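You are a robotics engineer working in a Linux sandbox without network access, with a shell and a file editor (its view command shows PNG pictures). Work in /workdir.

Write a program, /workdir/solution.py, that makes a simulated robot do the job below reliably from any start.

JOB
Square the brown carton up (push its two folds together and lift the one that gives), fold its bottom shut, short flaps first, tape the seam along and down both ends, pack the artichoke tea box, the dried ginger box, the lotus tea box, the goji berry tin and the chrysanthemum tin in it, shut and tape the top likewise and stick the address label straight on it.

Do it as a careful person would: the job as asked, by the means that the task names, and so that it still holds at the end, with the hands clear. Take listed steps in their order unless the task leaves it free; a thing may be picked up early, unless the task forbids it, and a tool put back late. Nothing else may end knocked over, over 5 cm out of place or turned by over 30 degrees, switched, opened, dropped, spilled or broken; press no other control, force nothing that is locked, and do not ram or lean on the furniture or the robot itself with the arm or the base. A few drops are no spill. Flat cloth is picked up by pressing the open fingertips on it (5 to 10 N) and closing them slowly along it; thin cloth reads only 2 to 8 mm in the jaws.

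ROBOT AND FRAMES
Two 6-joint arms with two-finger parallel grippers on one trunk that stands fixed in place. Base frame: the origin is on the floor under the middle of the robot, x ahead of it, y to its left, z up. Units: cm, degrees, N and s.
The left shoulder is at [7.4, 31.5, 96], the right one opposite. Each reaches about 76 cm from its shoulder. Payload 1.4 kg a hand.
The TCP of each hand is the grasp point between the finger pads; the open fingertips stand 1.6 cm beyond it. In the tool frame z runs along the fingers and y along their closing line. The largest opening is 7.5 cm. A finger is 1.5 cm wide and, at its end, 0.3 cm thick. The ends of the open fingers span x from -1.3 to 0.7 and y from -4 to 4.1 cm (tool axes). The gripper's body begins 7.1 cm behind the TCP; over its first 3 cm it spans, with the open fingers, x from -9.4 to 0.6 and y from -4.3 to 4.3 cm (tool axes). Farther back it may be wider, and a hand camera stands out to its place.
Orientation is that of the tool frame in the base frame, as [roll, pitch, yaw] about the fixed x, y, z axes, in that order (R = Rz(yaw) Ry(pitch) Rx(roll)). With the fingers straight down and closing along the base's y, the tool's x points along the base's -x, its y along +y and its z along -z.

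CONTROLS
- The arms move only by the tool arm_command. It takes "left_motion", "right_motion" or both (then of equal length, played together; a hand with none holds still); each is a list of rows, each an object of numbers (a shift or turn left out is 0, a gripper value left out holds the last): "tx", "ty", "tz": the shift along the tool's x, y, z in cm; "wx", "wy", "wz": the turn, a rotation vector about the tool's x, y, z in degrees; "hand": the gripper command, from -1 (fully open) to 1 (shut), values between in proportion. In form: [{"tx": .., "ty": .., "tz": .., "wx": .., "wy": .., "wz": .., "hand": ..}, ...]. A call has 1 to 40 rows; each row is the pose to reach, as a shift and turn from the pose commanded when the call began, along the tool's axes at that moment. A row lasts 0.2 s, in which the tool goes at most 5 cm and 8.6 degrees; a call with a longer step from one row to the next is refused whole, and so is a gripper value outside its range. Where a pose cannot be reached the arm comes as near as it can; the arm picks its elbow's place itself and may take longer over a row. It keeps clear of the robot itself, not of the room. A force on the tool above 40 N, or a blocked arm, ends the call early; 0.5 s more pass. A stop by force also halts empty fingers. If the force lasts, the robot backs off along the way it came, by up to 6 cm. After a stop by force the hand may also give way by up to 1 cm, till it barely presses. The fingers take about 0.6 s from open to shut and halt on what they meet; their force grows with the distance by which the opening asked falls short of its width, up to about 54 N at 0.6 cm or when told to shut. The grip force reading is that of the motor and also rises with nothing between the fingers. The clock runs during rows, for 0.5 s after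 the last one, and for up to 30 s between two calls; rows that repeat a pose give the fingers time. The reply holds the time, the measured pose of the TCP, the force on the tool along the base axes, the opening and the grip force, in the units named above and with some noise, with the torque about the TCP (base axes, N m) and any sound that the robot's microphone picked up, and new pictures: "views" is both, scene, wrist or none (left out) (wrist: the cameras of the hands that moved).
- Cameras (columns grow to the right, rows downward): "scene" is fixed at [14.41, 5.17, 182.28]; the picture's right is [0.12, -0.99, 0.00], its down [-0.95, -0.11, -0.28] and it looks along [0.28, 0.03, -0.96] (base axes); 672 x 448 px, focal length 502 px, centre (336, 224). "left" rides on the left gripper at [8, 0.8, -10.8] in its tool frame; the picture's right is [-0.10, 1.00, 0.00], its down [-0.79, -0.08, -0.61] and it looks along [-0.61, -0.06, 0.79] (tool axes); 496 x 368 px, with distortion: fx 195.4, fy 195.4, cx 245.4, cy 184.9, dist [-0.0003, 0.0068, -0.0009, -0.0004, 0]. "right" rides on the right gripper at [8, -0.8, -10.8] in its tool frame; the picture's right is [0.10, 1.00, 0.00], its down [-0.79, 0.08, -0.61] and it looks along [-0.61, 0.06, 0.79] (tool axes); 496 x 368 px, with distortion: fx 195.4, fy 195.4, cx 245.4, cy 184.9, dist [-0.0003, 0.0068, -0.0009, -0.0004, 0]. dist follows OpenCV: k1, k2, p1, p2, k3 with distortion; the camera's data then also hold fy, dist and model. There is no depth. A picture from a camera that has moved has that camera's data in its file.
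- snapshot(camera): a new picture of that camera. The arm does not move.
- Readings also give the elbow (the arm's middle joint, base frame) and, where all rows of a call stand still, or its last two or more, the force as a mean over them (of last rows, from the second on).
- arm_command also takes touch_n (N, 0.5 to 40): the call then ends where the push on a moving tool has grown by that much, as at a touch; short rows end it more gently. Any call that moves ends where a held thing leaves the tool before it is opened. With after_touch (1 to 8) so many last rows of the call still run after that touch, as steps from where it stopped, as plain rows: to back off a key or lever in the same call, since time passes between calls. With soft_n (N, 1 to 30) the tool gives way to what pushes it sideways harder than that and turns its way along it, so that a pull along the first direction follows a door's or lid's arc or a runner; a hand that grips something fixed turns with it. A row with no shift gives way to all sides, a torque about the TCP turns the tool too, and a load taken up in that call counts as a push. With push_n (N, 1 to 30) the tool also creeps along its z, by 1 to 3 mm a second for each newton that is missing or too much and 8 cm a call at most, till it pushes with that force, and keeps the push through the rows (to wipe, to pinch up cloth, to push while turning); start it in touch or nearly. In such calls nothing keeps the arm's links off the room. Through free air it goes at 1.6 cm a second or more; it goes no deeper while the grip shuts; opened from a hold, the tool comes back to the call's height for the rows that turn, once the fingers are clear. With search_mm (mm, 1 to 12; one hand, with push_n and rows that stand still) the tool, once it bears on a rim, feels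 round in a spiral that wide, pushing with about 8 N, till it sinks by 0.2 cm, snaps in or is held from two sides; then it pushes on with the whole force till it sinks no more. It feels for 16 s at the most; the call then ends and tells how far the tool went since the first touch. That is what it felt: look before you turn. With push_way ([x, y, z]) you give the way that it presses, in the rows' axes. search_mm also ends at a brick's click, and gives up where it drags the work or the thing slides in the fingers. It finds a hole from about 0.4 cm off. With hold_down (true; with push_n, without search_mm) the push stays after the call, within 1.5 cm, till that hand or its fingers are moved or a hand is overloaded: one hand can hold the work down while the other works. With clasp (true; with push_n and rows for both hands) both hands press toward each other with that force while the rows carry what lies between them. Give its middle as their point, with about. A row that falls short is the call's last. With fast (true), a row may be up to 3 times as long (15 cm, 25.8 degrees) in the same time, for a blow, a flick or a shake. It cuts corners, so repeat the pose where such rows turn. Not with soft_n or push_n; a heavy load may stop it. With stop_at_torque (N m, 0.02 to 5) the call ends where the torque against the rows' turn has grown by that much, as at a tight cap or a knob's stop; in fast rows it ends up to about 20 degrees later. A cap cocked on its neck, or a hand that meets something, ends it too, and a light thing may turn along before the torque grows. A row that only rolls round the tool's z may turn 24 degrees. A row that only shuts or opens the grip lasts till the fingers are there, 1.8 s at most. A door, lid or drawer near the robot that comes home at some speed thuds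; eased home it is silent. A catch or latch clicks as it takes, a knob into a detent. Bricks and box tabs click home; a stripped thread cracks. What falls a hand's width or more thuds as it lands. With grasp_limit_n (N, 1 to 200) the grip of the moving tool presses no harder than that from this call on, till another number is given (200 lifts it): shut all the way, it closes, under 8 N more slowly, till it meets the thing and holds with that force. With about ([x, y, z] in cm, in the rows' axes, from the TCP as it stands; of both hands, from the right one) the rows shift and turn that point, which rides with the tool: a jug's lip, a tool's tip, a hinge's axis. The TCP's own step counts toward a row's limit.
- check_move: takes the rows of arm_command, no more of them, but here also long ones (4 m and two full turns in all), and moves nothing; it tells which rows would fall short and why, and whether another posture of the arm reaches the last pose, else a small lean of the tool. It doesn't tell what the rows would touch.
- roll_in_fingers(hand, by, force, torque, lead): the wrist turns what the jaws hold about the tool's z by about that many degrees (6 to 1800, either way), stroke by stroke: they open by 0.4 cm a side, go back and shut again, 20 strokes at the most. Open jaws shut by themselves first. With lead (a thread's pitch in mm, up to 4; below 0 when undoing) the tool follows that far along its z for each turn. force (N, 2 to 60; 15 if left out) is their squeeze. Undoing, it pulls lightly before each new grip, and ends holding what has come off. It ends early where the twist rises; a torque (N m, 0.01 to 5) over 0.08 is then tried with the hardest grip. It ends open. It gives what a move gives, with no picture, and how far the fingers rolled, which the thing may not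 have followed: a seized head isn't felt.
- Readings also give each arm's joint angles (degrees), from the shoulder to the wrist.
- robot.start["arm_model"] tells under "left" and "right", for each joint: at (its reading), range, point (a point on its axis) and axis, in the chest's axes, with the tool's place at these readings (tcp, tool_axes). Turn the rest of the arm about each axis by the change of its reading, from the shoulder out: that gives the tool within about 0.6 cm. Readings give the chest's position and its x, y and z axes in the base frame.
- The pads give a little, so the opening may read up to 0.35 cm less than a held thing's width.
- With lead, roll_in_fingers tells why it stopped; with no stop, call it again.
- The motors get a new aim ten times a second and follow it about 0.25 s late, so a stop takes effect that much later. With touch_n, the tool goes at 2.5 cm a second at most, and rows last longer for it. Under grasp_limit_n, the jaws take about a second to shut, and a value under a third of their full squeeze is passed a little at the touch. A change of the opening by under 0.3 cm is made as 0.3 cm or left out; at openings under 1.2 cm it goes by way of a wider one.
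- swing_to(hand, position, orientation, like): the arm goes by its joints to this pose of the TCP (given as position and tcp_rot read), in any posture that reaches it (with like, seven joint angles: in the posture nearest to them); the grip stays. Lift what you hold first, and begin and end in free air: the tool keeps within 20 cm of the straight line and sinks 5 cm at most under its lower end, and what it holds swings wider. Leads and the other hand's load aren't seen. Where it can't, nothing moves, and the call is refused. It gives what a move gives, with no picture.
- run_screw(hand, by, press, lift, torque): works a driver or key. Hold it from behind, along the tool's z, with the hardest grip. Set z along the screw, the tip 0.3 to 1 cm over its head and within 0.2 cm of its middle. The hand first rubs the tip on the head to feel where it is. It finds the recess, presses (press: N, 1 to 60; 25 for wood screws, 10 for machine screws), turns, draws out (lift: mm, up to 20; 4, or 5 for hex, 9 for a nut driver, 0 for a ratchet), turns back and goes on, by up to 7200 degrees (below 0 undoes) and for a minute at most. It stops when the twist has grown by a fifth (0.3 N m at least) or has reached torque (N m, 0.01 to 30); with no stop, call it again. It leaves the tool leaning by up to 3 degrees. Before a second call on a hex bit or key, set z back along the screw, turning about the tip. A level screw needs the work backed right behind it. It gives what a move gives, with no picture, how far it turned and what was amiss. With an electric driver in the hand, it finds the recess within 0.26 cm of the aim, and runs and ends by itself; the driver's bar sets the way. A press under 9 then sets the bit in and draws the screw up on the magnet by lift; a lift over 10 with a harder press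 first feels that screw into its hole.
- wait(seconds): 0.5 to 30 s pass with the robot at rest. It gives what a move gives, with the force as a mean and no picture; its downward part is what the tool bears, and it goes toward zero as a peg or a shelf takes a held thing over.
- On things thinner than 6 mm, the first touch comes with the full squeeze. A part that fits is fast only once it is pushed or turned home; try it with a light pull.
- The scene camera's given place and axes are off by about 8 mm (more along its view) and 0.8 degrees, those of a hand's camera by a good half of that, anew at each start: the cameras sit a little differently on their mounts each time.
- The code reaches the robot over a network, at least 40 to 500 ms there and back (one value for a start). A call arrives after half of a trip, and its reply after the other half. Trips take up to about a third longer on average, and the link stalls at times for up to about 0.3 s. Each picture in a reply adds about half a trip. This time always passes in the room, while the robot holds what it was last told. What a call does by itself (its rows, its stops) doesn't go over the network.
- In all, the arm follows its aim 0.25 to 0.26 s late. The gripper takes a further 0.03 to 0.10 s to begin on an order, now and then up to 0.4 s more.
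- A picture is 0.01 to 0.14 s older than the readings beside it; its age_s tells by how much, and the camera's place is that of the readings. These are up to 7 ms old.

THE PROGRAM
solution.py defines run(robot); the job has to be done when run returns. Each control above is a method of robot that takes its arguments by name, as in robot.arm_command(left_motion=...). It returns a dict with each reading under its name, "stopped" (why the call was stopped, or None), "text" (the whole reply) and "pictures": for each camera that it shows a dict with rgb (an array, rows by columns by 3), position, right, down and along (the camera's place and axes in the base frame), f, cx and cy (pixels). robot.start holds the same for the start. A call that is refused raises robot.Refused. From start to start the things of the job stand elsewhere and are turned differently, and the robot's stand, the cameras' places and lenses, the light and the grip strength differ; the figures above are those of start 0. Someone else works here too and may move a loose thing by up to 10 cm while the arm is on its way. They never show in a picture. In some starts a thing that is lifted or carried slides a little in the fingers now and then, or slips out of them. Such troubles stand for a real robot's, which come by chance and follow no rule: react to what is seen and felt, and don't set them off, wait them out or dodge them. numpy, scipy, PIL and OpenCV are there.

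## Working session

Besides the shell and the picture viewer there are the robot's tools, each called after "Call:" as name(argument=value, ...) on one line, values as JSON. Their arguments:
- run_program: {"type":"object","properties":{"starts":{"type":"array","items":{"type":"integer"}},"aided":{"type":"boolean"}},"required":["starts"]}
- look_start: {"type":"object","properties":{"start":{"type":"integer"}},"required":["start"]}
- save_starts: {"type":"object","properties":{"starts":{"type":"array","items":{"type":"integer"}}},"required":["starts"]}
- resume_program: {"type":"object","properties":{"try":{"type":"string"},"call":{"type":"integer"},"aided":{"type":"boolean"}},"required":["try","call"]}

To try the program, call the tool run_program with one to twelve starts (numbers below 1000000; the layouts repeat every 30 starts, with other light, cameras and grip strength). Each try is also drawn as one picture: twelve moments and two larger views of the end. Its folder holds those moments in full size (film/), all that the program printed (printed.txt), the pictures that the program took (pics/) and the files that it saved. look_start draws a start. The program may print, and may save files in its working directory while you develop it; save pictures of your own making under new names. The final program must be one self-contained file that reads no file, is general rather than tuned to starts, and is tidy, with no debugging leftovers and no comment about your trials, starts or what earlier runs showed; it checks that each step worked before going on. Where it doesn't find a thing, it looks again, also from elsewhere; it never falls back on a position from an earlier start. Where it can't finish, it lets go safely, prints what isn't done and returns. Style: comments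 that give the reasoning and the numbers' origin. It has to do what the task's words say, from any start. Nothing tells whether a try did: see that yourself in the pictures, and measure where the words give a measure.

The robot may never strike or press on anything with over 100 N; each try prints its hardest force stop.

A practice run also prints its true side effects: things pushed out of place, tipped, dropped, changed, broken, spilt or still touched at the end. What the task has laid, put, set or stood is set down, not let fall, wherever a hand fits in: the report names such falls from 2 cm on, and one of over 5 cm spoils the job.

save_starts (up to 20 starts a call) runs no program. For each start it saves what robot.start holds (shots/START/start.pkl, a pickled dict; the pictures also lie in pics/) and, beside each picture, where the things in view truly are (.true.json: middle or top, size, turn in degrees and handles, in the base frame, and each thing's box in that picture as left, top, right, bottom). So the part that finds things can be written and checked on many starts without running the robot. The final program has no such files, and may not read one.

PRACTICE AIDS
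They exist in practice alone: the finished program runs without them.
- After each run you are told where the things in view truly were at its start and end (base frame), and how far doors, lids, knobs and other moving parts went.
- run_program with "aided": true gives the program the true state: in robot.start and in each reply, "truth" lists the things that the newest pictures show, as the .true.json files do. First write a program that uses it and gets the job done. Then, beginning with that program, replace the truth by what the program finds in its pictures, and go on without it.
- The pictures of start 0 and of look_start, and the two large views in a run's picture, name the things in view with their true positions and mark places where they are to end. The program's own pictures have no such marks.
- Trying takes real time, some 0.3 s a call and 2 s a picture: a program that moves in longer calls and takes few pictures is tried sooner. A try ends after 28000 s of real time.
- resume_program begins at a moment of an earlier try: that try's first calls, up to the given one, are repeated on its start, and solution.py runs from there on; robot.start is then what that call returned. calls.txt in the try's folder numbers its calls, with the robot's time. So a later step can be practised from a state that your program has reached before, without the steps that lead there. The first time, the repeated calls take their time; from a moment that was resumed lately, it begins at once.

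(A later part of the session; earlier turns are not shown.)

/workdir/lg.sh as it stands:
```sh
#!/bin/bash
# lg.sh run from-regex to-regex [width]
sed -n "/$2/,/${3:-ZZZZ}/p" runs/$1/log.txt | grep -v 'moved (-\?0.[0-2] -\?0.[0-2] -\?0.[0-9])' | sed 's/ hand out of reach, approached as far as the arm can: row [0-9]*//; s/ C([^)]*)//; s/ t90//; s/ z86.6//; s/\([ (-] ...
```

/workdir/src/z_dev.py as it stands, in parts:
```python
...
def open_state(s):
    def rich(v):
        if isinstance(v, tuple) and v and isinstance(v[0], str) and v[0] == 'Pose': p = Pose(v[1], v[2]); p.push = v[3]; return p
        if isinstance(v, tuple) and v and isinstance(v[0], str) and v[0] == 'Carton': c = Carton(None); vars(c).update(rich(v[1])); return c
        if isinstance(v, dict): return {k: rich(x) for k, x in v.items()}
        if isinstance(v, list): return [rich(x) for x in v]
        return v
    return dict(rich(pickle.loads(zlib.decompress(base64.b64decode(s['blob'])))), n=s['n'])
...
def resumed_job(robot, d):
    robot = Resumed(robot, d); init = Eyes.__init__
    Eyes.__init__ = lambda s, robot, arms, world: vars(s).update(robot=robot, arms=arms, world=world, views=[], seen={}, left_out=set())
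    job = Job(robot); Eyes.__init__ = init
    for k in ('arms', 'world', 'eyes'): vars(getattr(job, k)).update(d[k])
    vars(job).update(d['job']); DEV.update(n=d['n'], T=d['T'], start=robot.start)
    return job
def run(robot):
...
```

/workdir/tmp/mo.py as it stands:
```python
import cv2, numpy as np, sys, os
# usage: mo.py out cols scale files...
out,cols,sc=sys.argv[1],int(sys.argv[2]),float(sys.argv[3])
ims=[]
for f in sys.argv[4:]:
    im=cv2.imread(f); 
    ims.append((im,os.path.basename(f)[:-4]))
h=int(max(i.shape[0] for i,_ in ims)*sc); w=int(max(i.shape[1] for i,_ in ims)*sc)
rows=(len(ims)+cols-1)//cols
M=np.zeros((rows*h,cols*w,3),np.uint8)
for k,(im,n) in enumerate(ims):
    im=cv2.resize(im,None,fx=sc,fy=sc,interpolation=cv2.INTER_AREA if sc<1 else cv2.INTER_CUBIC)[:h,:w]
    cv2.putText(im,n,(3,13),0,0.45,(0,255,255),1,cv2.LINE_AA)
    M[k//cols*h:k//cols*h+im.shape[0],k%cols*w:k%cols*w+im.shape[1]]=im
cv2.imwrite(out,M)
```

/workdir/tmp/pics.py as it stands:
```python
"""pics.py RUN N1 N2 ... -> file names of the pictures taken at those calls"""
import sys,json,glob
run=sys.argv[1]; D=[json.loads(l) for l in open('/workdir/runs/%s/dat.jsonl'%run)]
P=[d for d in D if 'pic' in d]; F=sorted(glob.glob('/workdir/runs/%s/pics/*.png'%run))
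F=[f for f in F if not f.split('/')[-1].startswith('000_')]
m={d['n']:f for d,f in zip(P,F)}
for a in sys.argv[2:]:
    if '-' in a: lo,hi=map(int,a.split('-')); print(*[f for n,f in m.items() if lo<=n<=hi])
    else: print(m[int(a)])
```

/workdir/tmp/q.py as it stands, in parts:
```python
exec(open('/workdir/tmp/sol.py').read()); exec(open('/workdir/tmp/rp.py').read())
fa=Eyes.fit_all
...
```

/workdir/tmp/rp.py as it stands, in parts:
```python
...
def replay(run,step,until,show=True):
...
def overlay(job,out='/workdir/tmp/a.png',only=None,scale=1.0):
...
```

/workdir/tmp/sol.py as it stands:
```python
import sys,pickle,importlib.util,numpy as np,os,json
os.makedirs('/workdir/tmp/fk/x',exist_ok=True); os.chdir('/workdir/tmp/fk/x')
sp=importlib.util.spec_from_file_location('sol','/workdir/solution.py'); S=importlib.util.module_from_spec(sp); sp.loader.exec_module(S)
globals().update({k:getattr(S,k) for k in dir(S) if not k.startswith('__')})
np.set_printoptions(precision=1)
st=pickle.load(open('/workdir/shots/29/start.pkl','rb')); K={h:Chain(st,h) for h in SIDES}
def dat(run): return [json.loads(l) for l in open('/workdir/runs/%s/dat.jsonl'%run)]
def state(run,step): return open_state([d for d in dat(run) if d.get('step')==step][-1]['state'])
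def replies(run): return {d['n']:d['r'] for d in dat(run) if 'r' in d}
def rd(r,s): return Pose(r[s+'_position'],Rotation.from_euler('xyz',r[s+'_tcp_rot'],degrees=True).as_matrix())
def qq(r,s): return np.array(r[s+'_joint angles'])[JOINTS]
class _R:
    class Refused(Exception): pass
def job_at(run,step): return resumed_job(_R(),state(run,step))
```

```bash
cd /workdir && for s in 1 21 7 24; do echo "--- $s"; ./lg.sh 031_start$s "^== 10" ZZZ 190 | head -32; done
```

```text
--- 1
== 10 sticking the label on: call 457, clock 806, cpu 109.1
grasp label 13 ease 1.2
461  see addres q0.92/48  (46.7 -30.3 81.5 -38.3) D(.4 .6 .0 1.3)
464 label |r(.7 .3 1.7) D(-.3 .3 1.1) (26.1 -21.9 9.1) y2 t12 
467 peeled |r(-.1 -.1 -.2) D(-.3 .3 1.1) (19.8 -23.0 12.9) y4 t51 
471  see carton q0.57/334 0/2 (40.3 3.3 -36.8) sh91 f[68,90,90,90] D(-.3 .5 1.8) 
feeder [1.  1.  .9 1.  1.  .9 1.  .9 1. ]
TROUBLE the label is still on the feeder
479  see carton q0.64/333  (40.2 3.2 -36.2) sh91 f[78,90,90,90] D(-.3 .6 1.2) 
grasp label 13 ease 1.5
483  see addres q0.74/57 1/2 (45.0 -28.2 81.5 -29.6) D(.4 .6 .1 .6)
grasp label 13 ease .6
486  see addres q0.71/59 1/2 (41.3 -25.5 81.5 -24.0) D(.0 .5 -.3 1.0)
grasp label 11 ease -.1
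   >> 487  right (row 2: joint 3, 6 at its end (1 is at the shoulder); short by .6 cm and 1.0 degrees)
   >> 488  right (row 1: joint 3, 6 at its end (1 is at the shoulder); short by .8 cm and 1.0 degrees)
   >> 490  right (row 1: joint 3, 6 at its end (1 is at the shoulder); short by .7 cm and 1.0 degrees)
   >> 493  right (row 1: joint 3, 6 at its end (1 is at the shoulder); short by 1.0 cm and 1.0 degrees)
TROUBLE an arm cannot get where it has to go
   >> 496  right (row 3: joint 6 at its end (1 is at the shoulder); short by 1.5 cm and .0 degrees)
502  see carton q0.65/318  (40.3 3.2 -36.3) sh90 f[80,90,90,90] D(-.3 .5 1.3) 
grasp label 11 ease -.1
   >> 504  right (row 18: joint 3, 6 at its end (1 is at the shoulder); short by .5 cm and 2.0 degrees)
   >> 505  right (row 1: joint 3, 6 at its end (1 is at the shoulder); short by .8 cm and 3.0 degrees)
   >> 507  right (row 1: joint 3, 6 at its end (1 is at the shoulder); short by .6 cm and 1.0 degrees)
   >> 510  right (row 1: joint 3, 6 at its end (1 is at the shoulder); short by 1.2 cm and 1.0 degrees)
TROUBLE an arm cannot get where it has to go
GAVE UP an arm cannot get where it has to go clock 883
--- 21
== 10 sticking the label on: call 437, clock 699, cpu 94.3
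grasp label 13 ease 1.4
441  see addres q0.93/56  (44.8 -27.7 81.5 -3.1) D(-.3 0 .0 .1)
444 label |r(.5 .4 1.7) D(-.3 -.1 .2) (22.8 -25.3 9.1) y39 t12 
447 peeled |r(-.2 0 -.2) D(-.3 -.1 .2) (17.9 -29.3 12.8) y39 t51 
451  see carton q0.60/364 1/2 (41.6 6.7 -35.3) sh91 f[90,90,90,90] D(-.3 -.3 .3) 
feeder [1. 1. 1. 1. 1. 1. 1. 1. 1.]
TROUBLE the label is still on the feeder
459  see carton q0.67/371  (41.5 6.4 -35.3) sh91 f[90,90,90,90] D(-.3 0 .3) 
grasp label 13 ease 2.1
463  see addres q0.58/54 1/2 (42.4 -27.2 81.5 3.6) D(-.4 -.1 .2 .4)
grasp label 13 ease 1.5
466  see addres q0.49/58 1/2 (37.4 -27.0 81.5 6.7) D(.0 -.3 -.1 4.3)
grasp label 11 ease -.9
   >> 467  right (row 2: joint 3 at its end (1 is at the shoulder); short by .8 cm and 1.0 degrees)
   >> 468  right (row 1: joint 3 at its end (1 is at the shoulder); short by .8 cm and 1.0 degrees)
   >> 470  right (row 1: joint 3 at its end (1 is at the shoulder); short by .7 cm and 1.0 degrees)
   >> 473  right (row 1: joint 3 at its end (1 is at the shoulder); short by 1.1 cm and 1.0 degrees)
TROUBLE an arm cannot get where it has to go
482  see carton q0.67/363  (41.5 6.4 -35.4) sh91 f[90,90,90,90] D(-.3 0 .4) 
grasp label 11 ease -.9
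   >> 484  right (row 8: the arm would meet the robot's body; short by .8 cm and 5.0 degrees)
   >> 487  right (row 5: the arm would meet the robot's body; short by .8 cm and 10.0 degrees)
   >> 490  right (row 5: joint 3 at its end (1 is at the shoulder); short by 1.1 cm and 1.0 degrees)
   >> 491  right (row 1: joint 3 at its end (1 is at the shoulder); short by 1.1 cm and 3.0 degrees)
TROUBLE an arm cannot get where it has to go
GAVE UP an arm cannot get where it has to go clock 769
--- 7
== 10 sticking the label on: call 400, clock 739, cpu 81.1
grasp label 7 ease 2.1
404  see addres q0.94/71  (40.9 -35.3 81.5 23.2) D(.9 .0 .0 .8)
407 label |r(.2 .2 1.1) D(.6 .4 .3) (26.5 -27.4 8.5) y62 t3 
410 peeled |r(-.1 .1 -.3) D(.6 .4 .3) (23.9 -32.2 13.4) y60 t44 
414  see carton q0.61/275 1/2 (36.5 13.2 -41.1) sh89 f[90,90,90,90] D(10.7 -5.1 .1) 
TROUBLE the carton has moved
422  see carton q0.66/301 1/2 (40.6 2.5 -41.0) sh88 f[90,90,90,90] D(.6 .3 .0) 
426  see carton q0.78/266 1/2 (33.4 9.6 -41.1) sh87 f[90,90,90,90] D(10.7 -.3 .1) 
TROUBLE the carton has moved
434  see carton q0.66/310 1/2 (40.6 2.4 -40.9) sh87 f[90,90,90,90] D(.6 .3 -.1) 
438  see carton q0.78/264 1/2 (33.5 9.7 -41.0) sh87 f[90,90,90,90] D(10.7 -.5 .0) 
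TROUBLE the carton has moved
GAVE UP the carton has moved clock 799
--- 24
== 10 sticking the label on: call 480, clock 857, cpu 105.9
grasp label 1 ease 4.4
484  see addres q0.89/58  (53.9 -33.0 81.5 -4.5) D(1.0 .9 .0 .5)
487 label |r(.2 .1 .9) D(.0 .9 .4) (24.8 -25.0 8.4) y27 t4 
490 peeled |r(.3 .1 .0) D(.0 .9 .4) (20.4 -27.2 14.0) y27 t38 
494  see carton q0.63/336  (45.8 1.9 -29.6) sh91 f[90,90,90,90] D(0 1.0 .6) 
feeder [ 1.  1.  1.  . nan nan  . nan nan]
494 over |l(.2 -.5 .4) |r(-.2 -.2 -.3) D(0 1.0 .6) (3.0 .8 18.2) y-87 t40 
495 down |l(.1 -.5 .5) |r(-.1 .1 .2) D(0 1.0 .6) (3.0 1.5 13.4) y-87 t30 
496 down |l(.1 -.5 .5) |r(.0 .2 .3) D(0 1.0 .6) (3.0 1.3 12.4) y-87 t19 
499 down |l(.1 -.5 .5) |r(.1 .2 .5) D(0 1.0 .6) (3.0 1.3 11.5) y-87 t5 
500 held |l(0 .1 .5) |r(0 .2 .5) D(0 1.0 .6) (2.9 1.2 11.5) y-87 t4 
506 free |l(-.1 0 -.6) |r(-.1 .0 -.5) w1.23 D(0 1.0 .6) (2.9 .9 10.5) y-88 t0 
== 11 smoothing the label: call 507, clock 897, cpu 107.7
511  see carton q0.45/351 0/2 (45.9 2.1 -30.2) sh90 f[90,90,90,90] D(.0 .7 1.2) 
TROUBLE the carton is not as expected
518  see carton q0.54/331 0/2 (45.8 1.9 -30.0) sh90 f[90,90,90,90] D(.1 .9 1.0) 
522  see carton q0.45/350 0/2 (46.0 2.2 -30.1) sh90 f[90,90,90,90] D(.0 .6 1.1) 
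TROUBLE the carton is not as expected
529  see carton q0.53/333 0/2 (45.8 1.9 -29.8) sh90 f[90,90,90,90] D(.1 .9 .8) 
533  see carton q0.46/342 0/2 (45.9 2.1 -30.0) sh90 f[90,90,90,90] D(.0 .7 1.0) 
TROUBLE the carton is not as expected
GAVE UP the carton is not as expected clock 931
```

```bash
cd /workdir && python3 tmp/mo.py tmp/a.png 4 0.62 $(python3 tmp/pics.py 031_start21 440-451) $(python3 tmp/pics.py 031_start24 497-511 | tr ' ' '\n' | grep -v -E "5[0-9][0-9]_zz") ; ls runs/031_start24/*.png
```

```text
runs/031_start24/film.png
```

View /workdir/tmp/a.png

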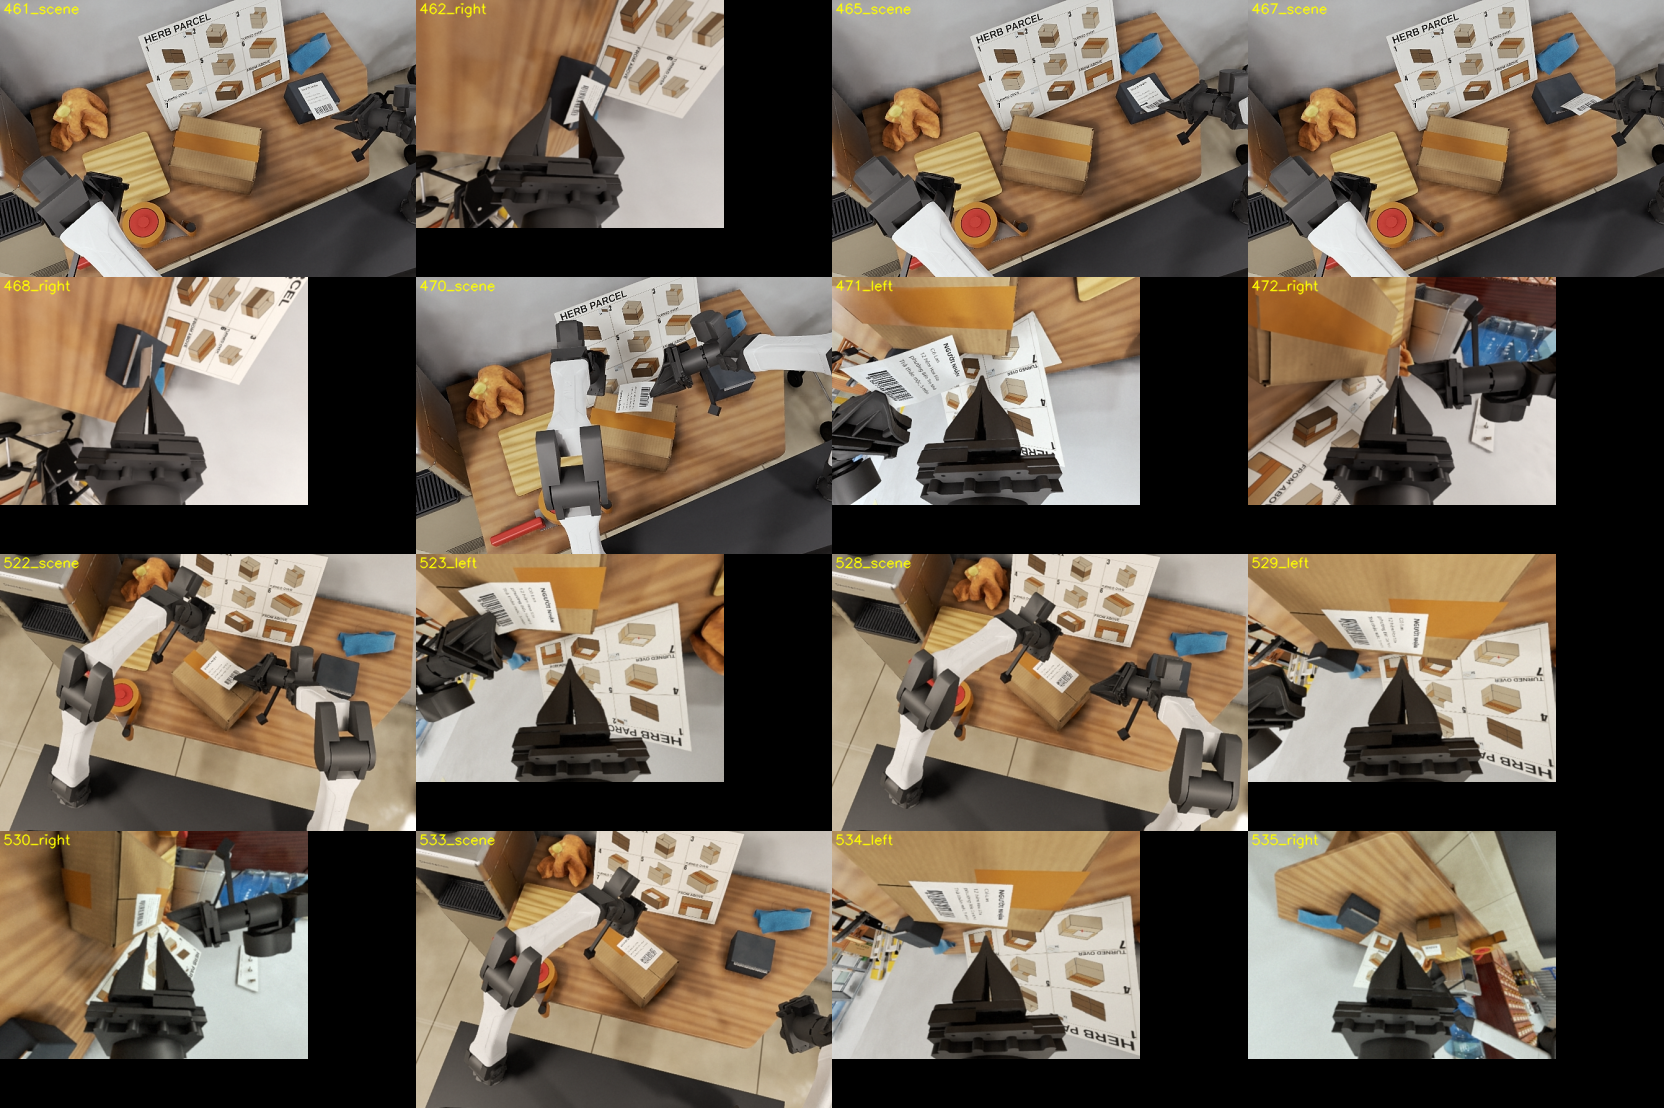

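```bash
cd /workdir && cat tmp/rp.py && cat mk.sh && cat > tmp/t1.py <<'E'
exec(open('/workdir/tmp/sol.py').read()); exec(open('/workdir/tmp/rp.py').read())
j=replay('031_start7',10,426); overlay(j)
E
cp old/sol_031.py tmp/sol.py; cd tmp && time python3 t1.py 2>&1 | tail -8
```

```text
"""replay: exec this after sol.py; job=replay(run,step,until) runs the job's code on the recorded replies until call number `until` is asked for"""
import glob,cv2
class Done(Exception): pass
class Replay:
    class Refused(Exception): pass
    def __init__(s,run,n,until):
        D=dat(run); s.R={d['n']:d for d in D if 'r' in d}; s.n=n; s.until=until
        F=[f for f in sorted(glob.glob('/workdir/runs/%s/pics/*.png'%run)) if not f.split('/')[-1].startswith('000_')]
        s.P={d['n']:f for d,f in zip([d for d in D if 'pic' in d],F)}
    def pic(s,n):
        c=json.load(open(s.P[n][:-4]+'.json')); c=dict(c.get('camera',c)); c['rgb']=cv2.imread(s.P[n])[...,::-1].copy(); return c
    def __getattr__(s,control):
        def call(**k):
            if s.n+1>=s.until: raise Done()
            s.n+=1; d=s.R[s.n]
            while d['control']!=control or control=='snapshot' and not s.P[s.n].endswith(k['camera']+'.png'):
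                if control=='snapshot' and d['control']!='snapshot': print('replay: out of step at',s.n)
                if d['control']!='snapshot' and control!='snapshot': break
                s.n+=1; d=s.R[s.n]
            DEV['n']=s.n-1
            r=dict(d['r'],text='\n'.join(d['extra'])); r.setdefault('stopped',None)
            if control=='snapshot': r['pictures']={k['camera']:s.pic(s.n)}
            return r
        return call
def replay(run,step,until,show=True):
    st=state(run,step); job=resumed_job(Replay(run,st['n'],until),st); S._LOG.seek(0); S._LOG.truncate()
    try:
        for name,f in job.steps()[step:]:
            job.attempt(f); job.arms.wait(.5)
    except Done: pass
    except Trouble as e: print('gave up',e)
    if show: print(open('log.txt').read())
    return job
def overlay(job,out='/workdir/tmp/a.png',only=None,scale=1.0):
    e=job.eyes; T=[]
    for v in e.views:
        im=np.clip(v.rgb-6,0,255).astype(np.uint8)[...,::-1].copy(); parts=e.everything(v); o=Outline(v,e.camera(v),parts); off,st=o.match(v,4)
        for p,k,s_,of in zip(o.pixels,o.part,st,off):
            if only is None or parts[k].owner in only: cv2.circle(im,tuple(int(x) for x in p.round()),1,(0,255,0) if (s_*np.exp(-(of/2.5)**2)).max()>.2 else (255,0,255),-1)
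        T.append(cv2.resize(im,(int(im.shape[1]*448/im.shape[0]),448)))
    cv2.imwrite(out,cv2.resize(np.hstack(T),None,fx=scale,fy=scale,interpolation=cv2.INTER_AREA))
#!/bin/bash
# mk.sh [extra files]: development build
cd /workdir; cat src/a_geom.py src/b_arm.py src/c_move.py src/d_things.py src/e_see.py src/e_fit.py src/e_truth.py src/f_poses.py src/g_job.py "$@" src/z_dev.py > ${OUT:-solution.py}
Traceback (most recent call last):
  File "/workdir/tmp/t1.py", line 2, in <module>
    j=replay('031_start7',10,426); overlay(j)
  File "<string>", line 26, in replay
NameError: name 'state' is not defined
real	0m0.649s
user	0m0.688s
sys	0m0.081s
```

View /workdir/tmp/a.png

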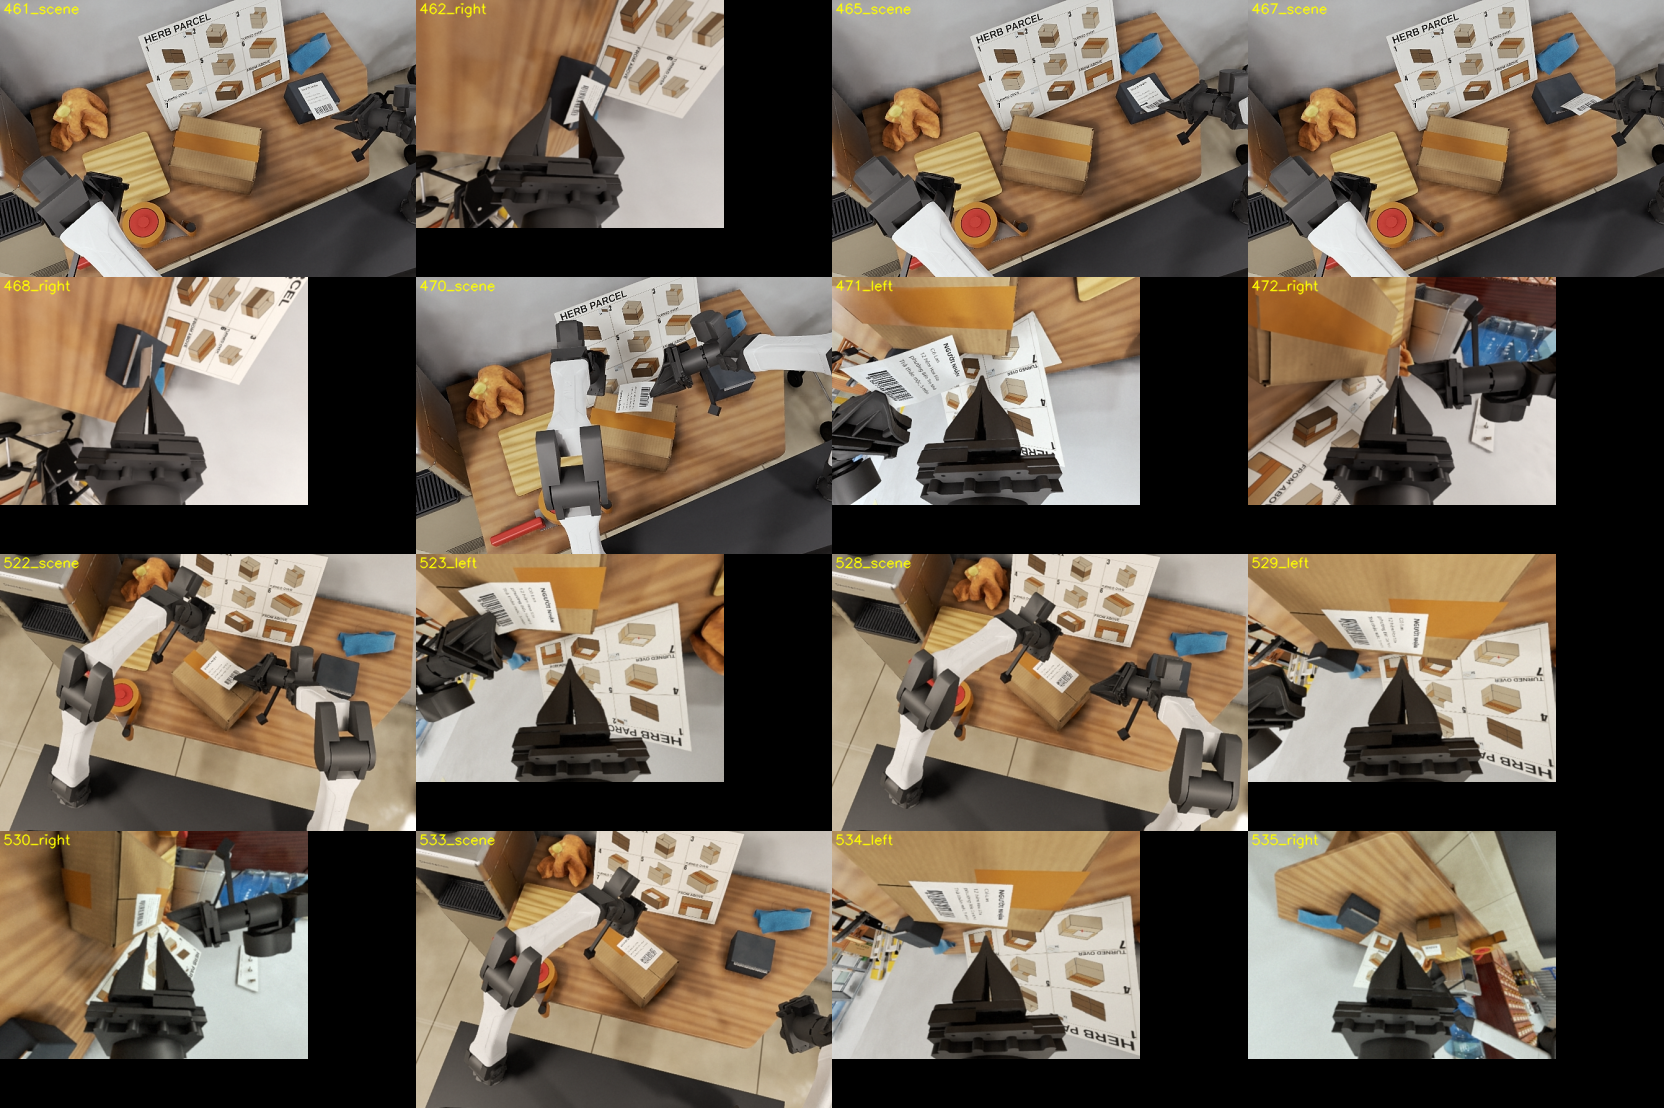

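```bash
cd /workdir && grep -l "sol.py" tmp/*.py *.sh | tr '\n' ' '; echo; cat fk.sh; cat tmp/res.py; sed -n 1,12p tmp/w1.py; grep -n "S\.\|state(\|dat(" tmp/*.py | grep -v "^tmp/sol.py" | cut -c1-140 | head -20
```

```text
tmp/b1.py tmp/b2.py tmp/b3.py tmp/b4.py tmp/b5.py tmp/c2.py tmp/d1.py tmp/q.py tmp/rp.py tmp/t1.py tmp/t3.py tmp/vis.py tmp/w1.py 
#!/bin/bash
cd /workdir; (python3 tmp/fake.py $1 -v > tmp/f1.txt 2>&1 &  python3 tmp/fake.py $2 -v > tmp/f2.txt 2>&1; wait); cat tmp/f1.txt tmp/f2.txt | grep -E "^[0-9]+ t|Error|Trouble|line " | sed 's/fold_long_f/FL/g; s/put_in/PI/g; s/put_gun_bac/PG/g; s/push_folds/PF/g; s/ [A-Za-z]*:arms=[2-9][.0-9]*//g; s/ PI:l.\(10x10x6\|8x5x4\)=0[.0-9]*//g' | cut -c1-${3:-250}
"""res.py RUN:STEP ... -> tmp/r.py with the states; prints the calls to resume from"""
import sys,json
R=[]
for a in sys.argv[1:]:
    run,step=a.split(':'); f='/workdir/runs/%s/state.jsonl'%run
    import os
    d=[d for d in map(json.loads,open(f if os.path.exists(f) else '/workdir/runs/%s/dat.jsonl'%run)) if d.get('step')==int(step)][-1]
    R.append(dict(d,run=run)); print(run,d['name'],'call',d['state']['n'])
open('/workdir/tmp/r.py','w').write('\nRESUME = json.loads(%r)\n'%json.dumps(R))
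exec(open('/workdir/tmp/sol.py').read())
import sys
j=job_at('029_start7',4); a=j.arms
carton = Carton(Pose(), lying=False, shear=90); carton.flaps['lower', 'near'] = 90
rim, shut, gun = carton.rim, hand_balls(0), np.vstack([hand_balls(2.2), np.c_[GUN_GRIP.inv() @ GUN_BALLS[:, :3], GUN_BALLS[:, 3]]])
edge = rim.inv() @ Pose(-(WIDE / 2 + CARD) * X)
stood = [edge @ lifting(90, 87, along, reach=rim.p[2]) + 1.5 * X for along in (4.5, 9.5)]
hands = [('left', shut, [folding_short('left', 0, off=2), holding_short(9.5), holding_near(), rolling('left', 40), rolling('right', 0, 4)]),
         ('right', shut, [folding_short('right', 0, off=2), rolling('near', 0, 4), rolling('near', 60), rolling('far', 0, 4), rolling('far', 60), pressing('near'), pressing('far'), bracing(3)] + stood),
         ('left', gun, [gun_over(y, z, lean) @ GUN_GRIP for y, z, lean, _, _ in (*TAPE_RIGHT[:2], TAPE_TOP[-1], TAPE_LEFT[-1])]),
         ('left', shut, [packing(slot, up) for slot in SLOTS['box'] + SLOTS['tin'] for up in (0, 5, OVER_FLAPS)])]
for pl in ((39,2.6,-30.5),(42.6,1.7,-36.4),(42,3,-36),(41,4,-38)):
tmp/b4.py:4:    run='031_start%d'%s; j=job_at(run,step); a=j.arms; D=dat(run); n0=state(run,step)['n']; n1=state(run,step+1)['n']
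tmp/b5.py:17:    sc=np.min([gt.min(0)-.5,gc.min(0),room,m,own+2.5],0); S.append(sc); i=sc.argmax(); i0=C.index((132,63,-3.5,50))
tmp/b5.py:19:S=np.array(S); o=np.argsort(-(S.min(0)+S.mean(0)))[:8]
tmp/cal.py:4:cyl=lambda r,lo,hi,x=0,y=0: np.array([(x+1.006*r*S.cos(a),y+1.006*r*S.sin(a),z) for a in range(0,360,15) for z in(lo,hi)])
tmp/cal.py:6: 'instruction board':(lambda w,h,l:[box((.3,w,h),Pose(R=S.turn(l*Y))@Pose(h/2*Z))],[42,33,17]),
tmp/cal.py:15:        if k=='finger': S.FINGERS=list(zip((1,1,-1,-1),map(S.Solid,f(*p))))
tmp/cal.py:16:        else: S.SHAPES[k]=[S.Part(S.Solid(c),Pose(),o.material) for c,o in zip(f(*p),S.SHAPES[k])]
tmp/cal.py:29:        w.carton=true_carton(None,{},T); w.carton.shear=2; w.carton.place=S.spot(*(vec(*T['brown carton']['centre'])+S.turn((T
tmp/cal.py:30:        t0=S.spot(*(np.round((w.places['tape gun'].p[:2]-[34.4,14.9])/5)*5+[29.9,47.5]),0); w.places['table']=t0; w.places['in
tmp/cal.py:31:        e.doubt('table',S.on_table(.7,.5)); e.doubt('instruction board',S.on_table(1.5,4))
tmp/cal.py:35:        b=t0.inv()@w.places['instruction board']; t=t0.inv()@w.places['table']; rel.append([*t.p[:2],S.yaw_of(t),*b.p[:2],S.ya
tmp/cal.py:37:            P=e.everything(v); o=S.Outline(v,e.camera(v),P); off,stn=o.match(v,10); sg=np.hypot(1.5,(.25 if it>1 else .6)*o.sc
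tmp/fake.py:6:S.STIFFNESS=S.STIFFNESS*1e4
tmp/fake.py:11:    for k in('red tape gun','brown carton',*S.GOODS):
tmp/fake.py:18:        s.mount={h:arms.read[h].inv()@S.View(h,robot.start['pictures'][h]).read for h in S.SIDES}
tmp/fake.py:20:        S.DEV['T']=dict(s.T); w=s.world; P=w.places
tmp/fake.py:21:        for k in S.LOOSE: P[k]=S.thing_truth(k)
tmp/fake.py:22:        P['address label']=S.Pose(P['address label'].p,S.turn(S.wrap(S.yaw_of(P['address label']),180)*S.Z)); P['label feeder
tmp/fake.py:23:        P['table']=S.spot(*(np.round((P['tape gun'].p[:2]-[34.4,14.9])/5)*5+[29.9,47.5]),0); P['instruction board']=P['table'
tmp/fake.py:24:        w.carton=S.carton_truth(S.Carton(S.spot(42,-6,0))); S.DEV['T']={}; return []
```

```bash
cd /workdir && sed -n 1,6p tmp/fake.py; sed -n 1,14p tmp/b5.py; sed -n 1,8p tmp/vis.py; grep -n "def job_at\|def dat\b\|def state" -r tmp old --include=*.py | head
```

```text
"""offline stand-in: python tmp/fake.py STARTS [-v]: kinematics + clearance only"""
import sys,pickle,json,os,glob,importlib.util,numpy as np,re
d='/workdir/tmp/fk/%d'%os.getpid(); os.makedirs(d,exist_ok=True); os.chdir(d)
sp=importlib.util.spec_from_file_location('sol','/workdir/solution.py'); S=importlib.util.module_from_spec(sp); sp.loader.exec_module(S)
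from scipy.spatial.transform import Rotation
S.STIFFNESS=S.STIFFNESS*1e4
exec(open('/workdir/tmp/sol.py').read())
gun=np.vstack([hand_balls(2.2), np.c_[GUN_GRIP.inv() @ GUN_BALLS[:, :3], GUN_BALLS[:, 3]]]); hb=hand_balls(0)
ST=[(-LONG/2,TOP+2.5,12,0,0),(-END-1.7,TOP+1,6,0,0),(-END-1.7,-1,0,0,0),(-END-1.7,.8-TAIL,-8,0,0),(-END,.8-TAIL,-8,4,0),(-END,-.8,-8,4,0),(-END,TOP+1.2,2,0,0),(-LONG/2+.3,TOP+1,6,0,0),(-LONG/2+.6,TOP,6,0,5)]+TAPE_TOP
cases=[]
for s,step in [(s,4) for s in (0,1,13,17,18,2,21,26,7,24,4)]+[(s,9) for s in (1,17,21,24,4,7)]:
    j=job_at('031_start%d'%s,step); a=j.arms; c=j.carton; a.load['left']=GUN_WEIGHT*Z, GUN_GRIP.inv()@GUN_BALANCE
    g=GUN_GRIP.inv(); P=[c.rim@(gun_over(y,z,l)@GUN_GRIP).pushing((0,o,-d),g.p) for y,z,l,o,d in ST]; k=a.chain['left']
    cases.append((s,step,j,k.body(k.solve(P),gun),k.body(k.solve(a.aims('left',P)),gun)))
C=[(yaw,pitch,y,spin) for yaw in (124,128,132,136) for pitch in (63,68,72,76) for y in (-9.5,-8,-3.5) for spin in (50,75,90)]
S=[]
for s,step,j,LT,LC in cases:
    a=j.arms; k=a.chain['right']; c=j.carton; P=[c.rim@tips((6.3,y,.35),tool(yaw,pitch,0,spin),-10*Z) for yaw,pitch,y,spin in C]
    Q=k.solve(P); QC=k.solve(a.aims('right',P)); B=k.body(Q,hb); BC=k.body(QC,hb)
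    gt=np.array([gap_between(np.repeat(l[None],len(B),0),B) for l in LT]); gc=np.array([gap_between(np.repeat(l[None],len(B),0),BC) for l in LC])
"""offline harness for the vision: load build, replay pictures, draw"""
import os; os.environ["OMP_NUM_THREADS"]=os.environ["OPENBLAS_NUM_THREADS"]="1"
import sys,json,glob,pickle,os,importlib.util,subprocess,time,numpy as np,cv2
d='/workdir/tmp/fk/v%d'%os.getpid(); os.makedirs(d,exist_ok=True); os.chdir(d)
subprocess.run('OUT=%s/sol.py /workdir/mk.sh /dev/null'%d,shell=True)
sp=importlib.util.spec_from_file_location('sol',d+'/sol.py'); S=importlib.util.module_from_spec(sp); sp.loader.exec_module(S)
import atexit,shutil; atexit.register(shutil.rmtree,d,True)
Pose,vec,X,Y,Z,f1=S.Pose,S.vec,S.X,S.Y,S.Z,S.f1
```

```bash
cd /workdir && cat > tmp/sol.py <<'E'
"""LOADER (exec it; do not overwrite): builds src (or $SOL) as module S, exports its names; dat(run), state(run,step), job_at(run,step)"""
import os; os.environ["OMP_NUM_THREADS"]=os.environ["OPENBLAS_NUM_THREADS"]="1"
import sys,json,glob,importlib.util,subprocess,atexit,shutil,types
_d='/workdir/tmp/fk/v%d'%os.getpid(); os.makedirs(_d,exist_ok=True); os.chdir(_d); atexit.register(shutil.rmtree,_d,True)
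if 'SOL' not in os.environ: subprocess.run('OUT=%s/sol.py /workdir/mk.sh %s'%(_d,os.environ.get('EXTRA','/dev/null')),shell=True)
_sp=importlib.util.spec_from_file_location('sol',os.environ.get('SOL',_d+'/sol.py')); S=importlib.util.module_from_spec(_sp); _sp.loader.exec_module(S)
globals().update({k:v for k,v in vars(S).items() if not k.startswith('__')})
def dat(run): return [json.loads(l) for l in open('/workdir/runs/%s/dat.jsonl'%run)]
def state(run,step): return open_state([d for d in dat(run) if d.get('step')==step][-1]['state'])
def job_at(run,step): return resumed_job(types.SimpleNamespace(),state(run,step))
E
chmod a-w tmp/sol.py; cd tmp && time python3 t1.py 2>&1 | tail -8
```

```text
grasp label 7 ease 2.1
404  see addres q0.94/71  (40.9 -35.3 81.5 23.2) D(0.9 0.0 0.0 0.8)
407 label |r(0.2 0.2 1.1) D(0.6 0.4 0.3) t90 (26.5 -27.4 8.5) y62 t3 
410 peeled |r(-0.1 0.1 -0.3) D(0.6 0.4 0.3) t90 (23.9 -32.2 13.4) y60 t44 
414  see carton q0.61/275 1/2 (36.5 13.2 -41.1) sh89 f[90,90,90,90] D(10.7 -5.1 0.1) t90 
TROUBLE the carton has moved
422  see carton q0.66/301 1/2 (40.6 2.5 -41.0) sh88 f[90,90,90,90] D(0.6 0.3 0.0) t90 

real	0m8.529s
user	0m6.770s
sys	0m0.250s
```

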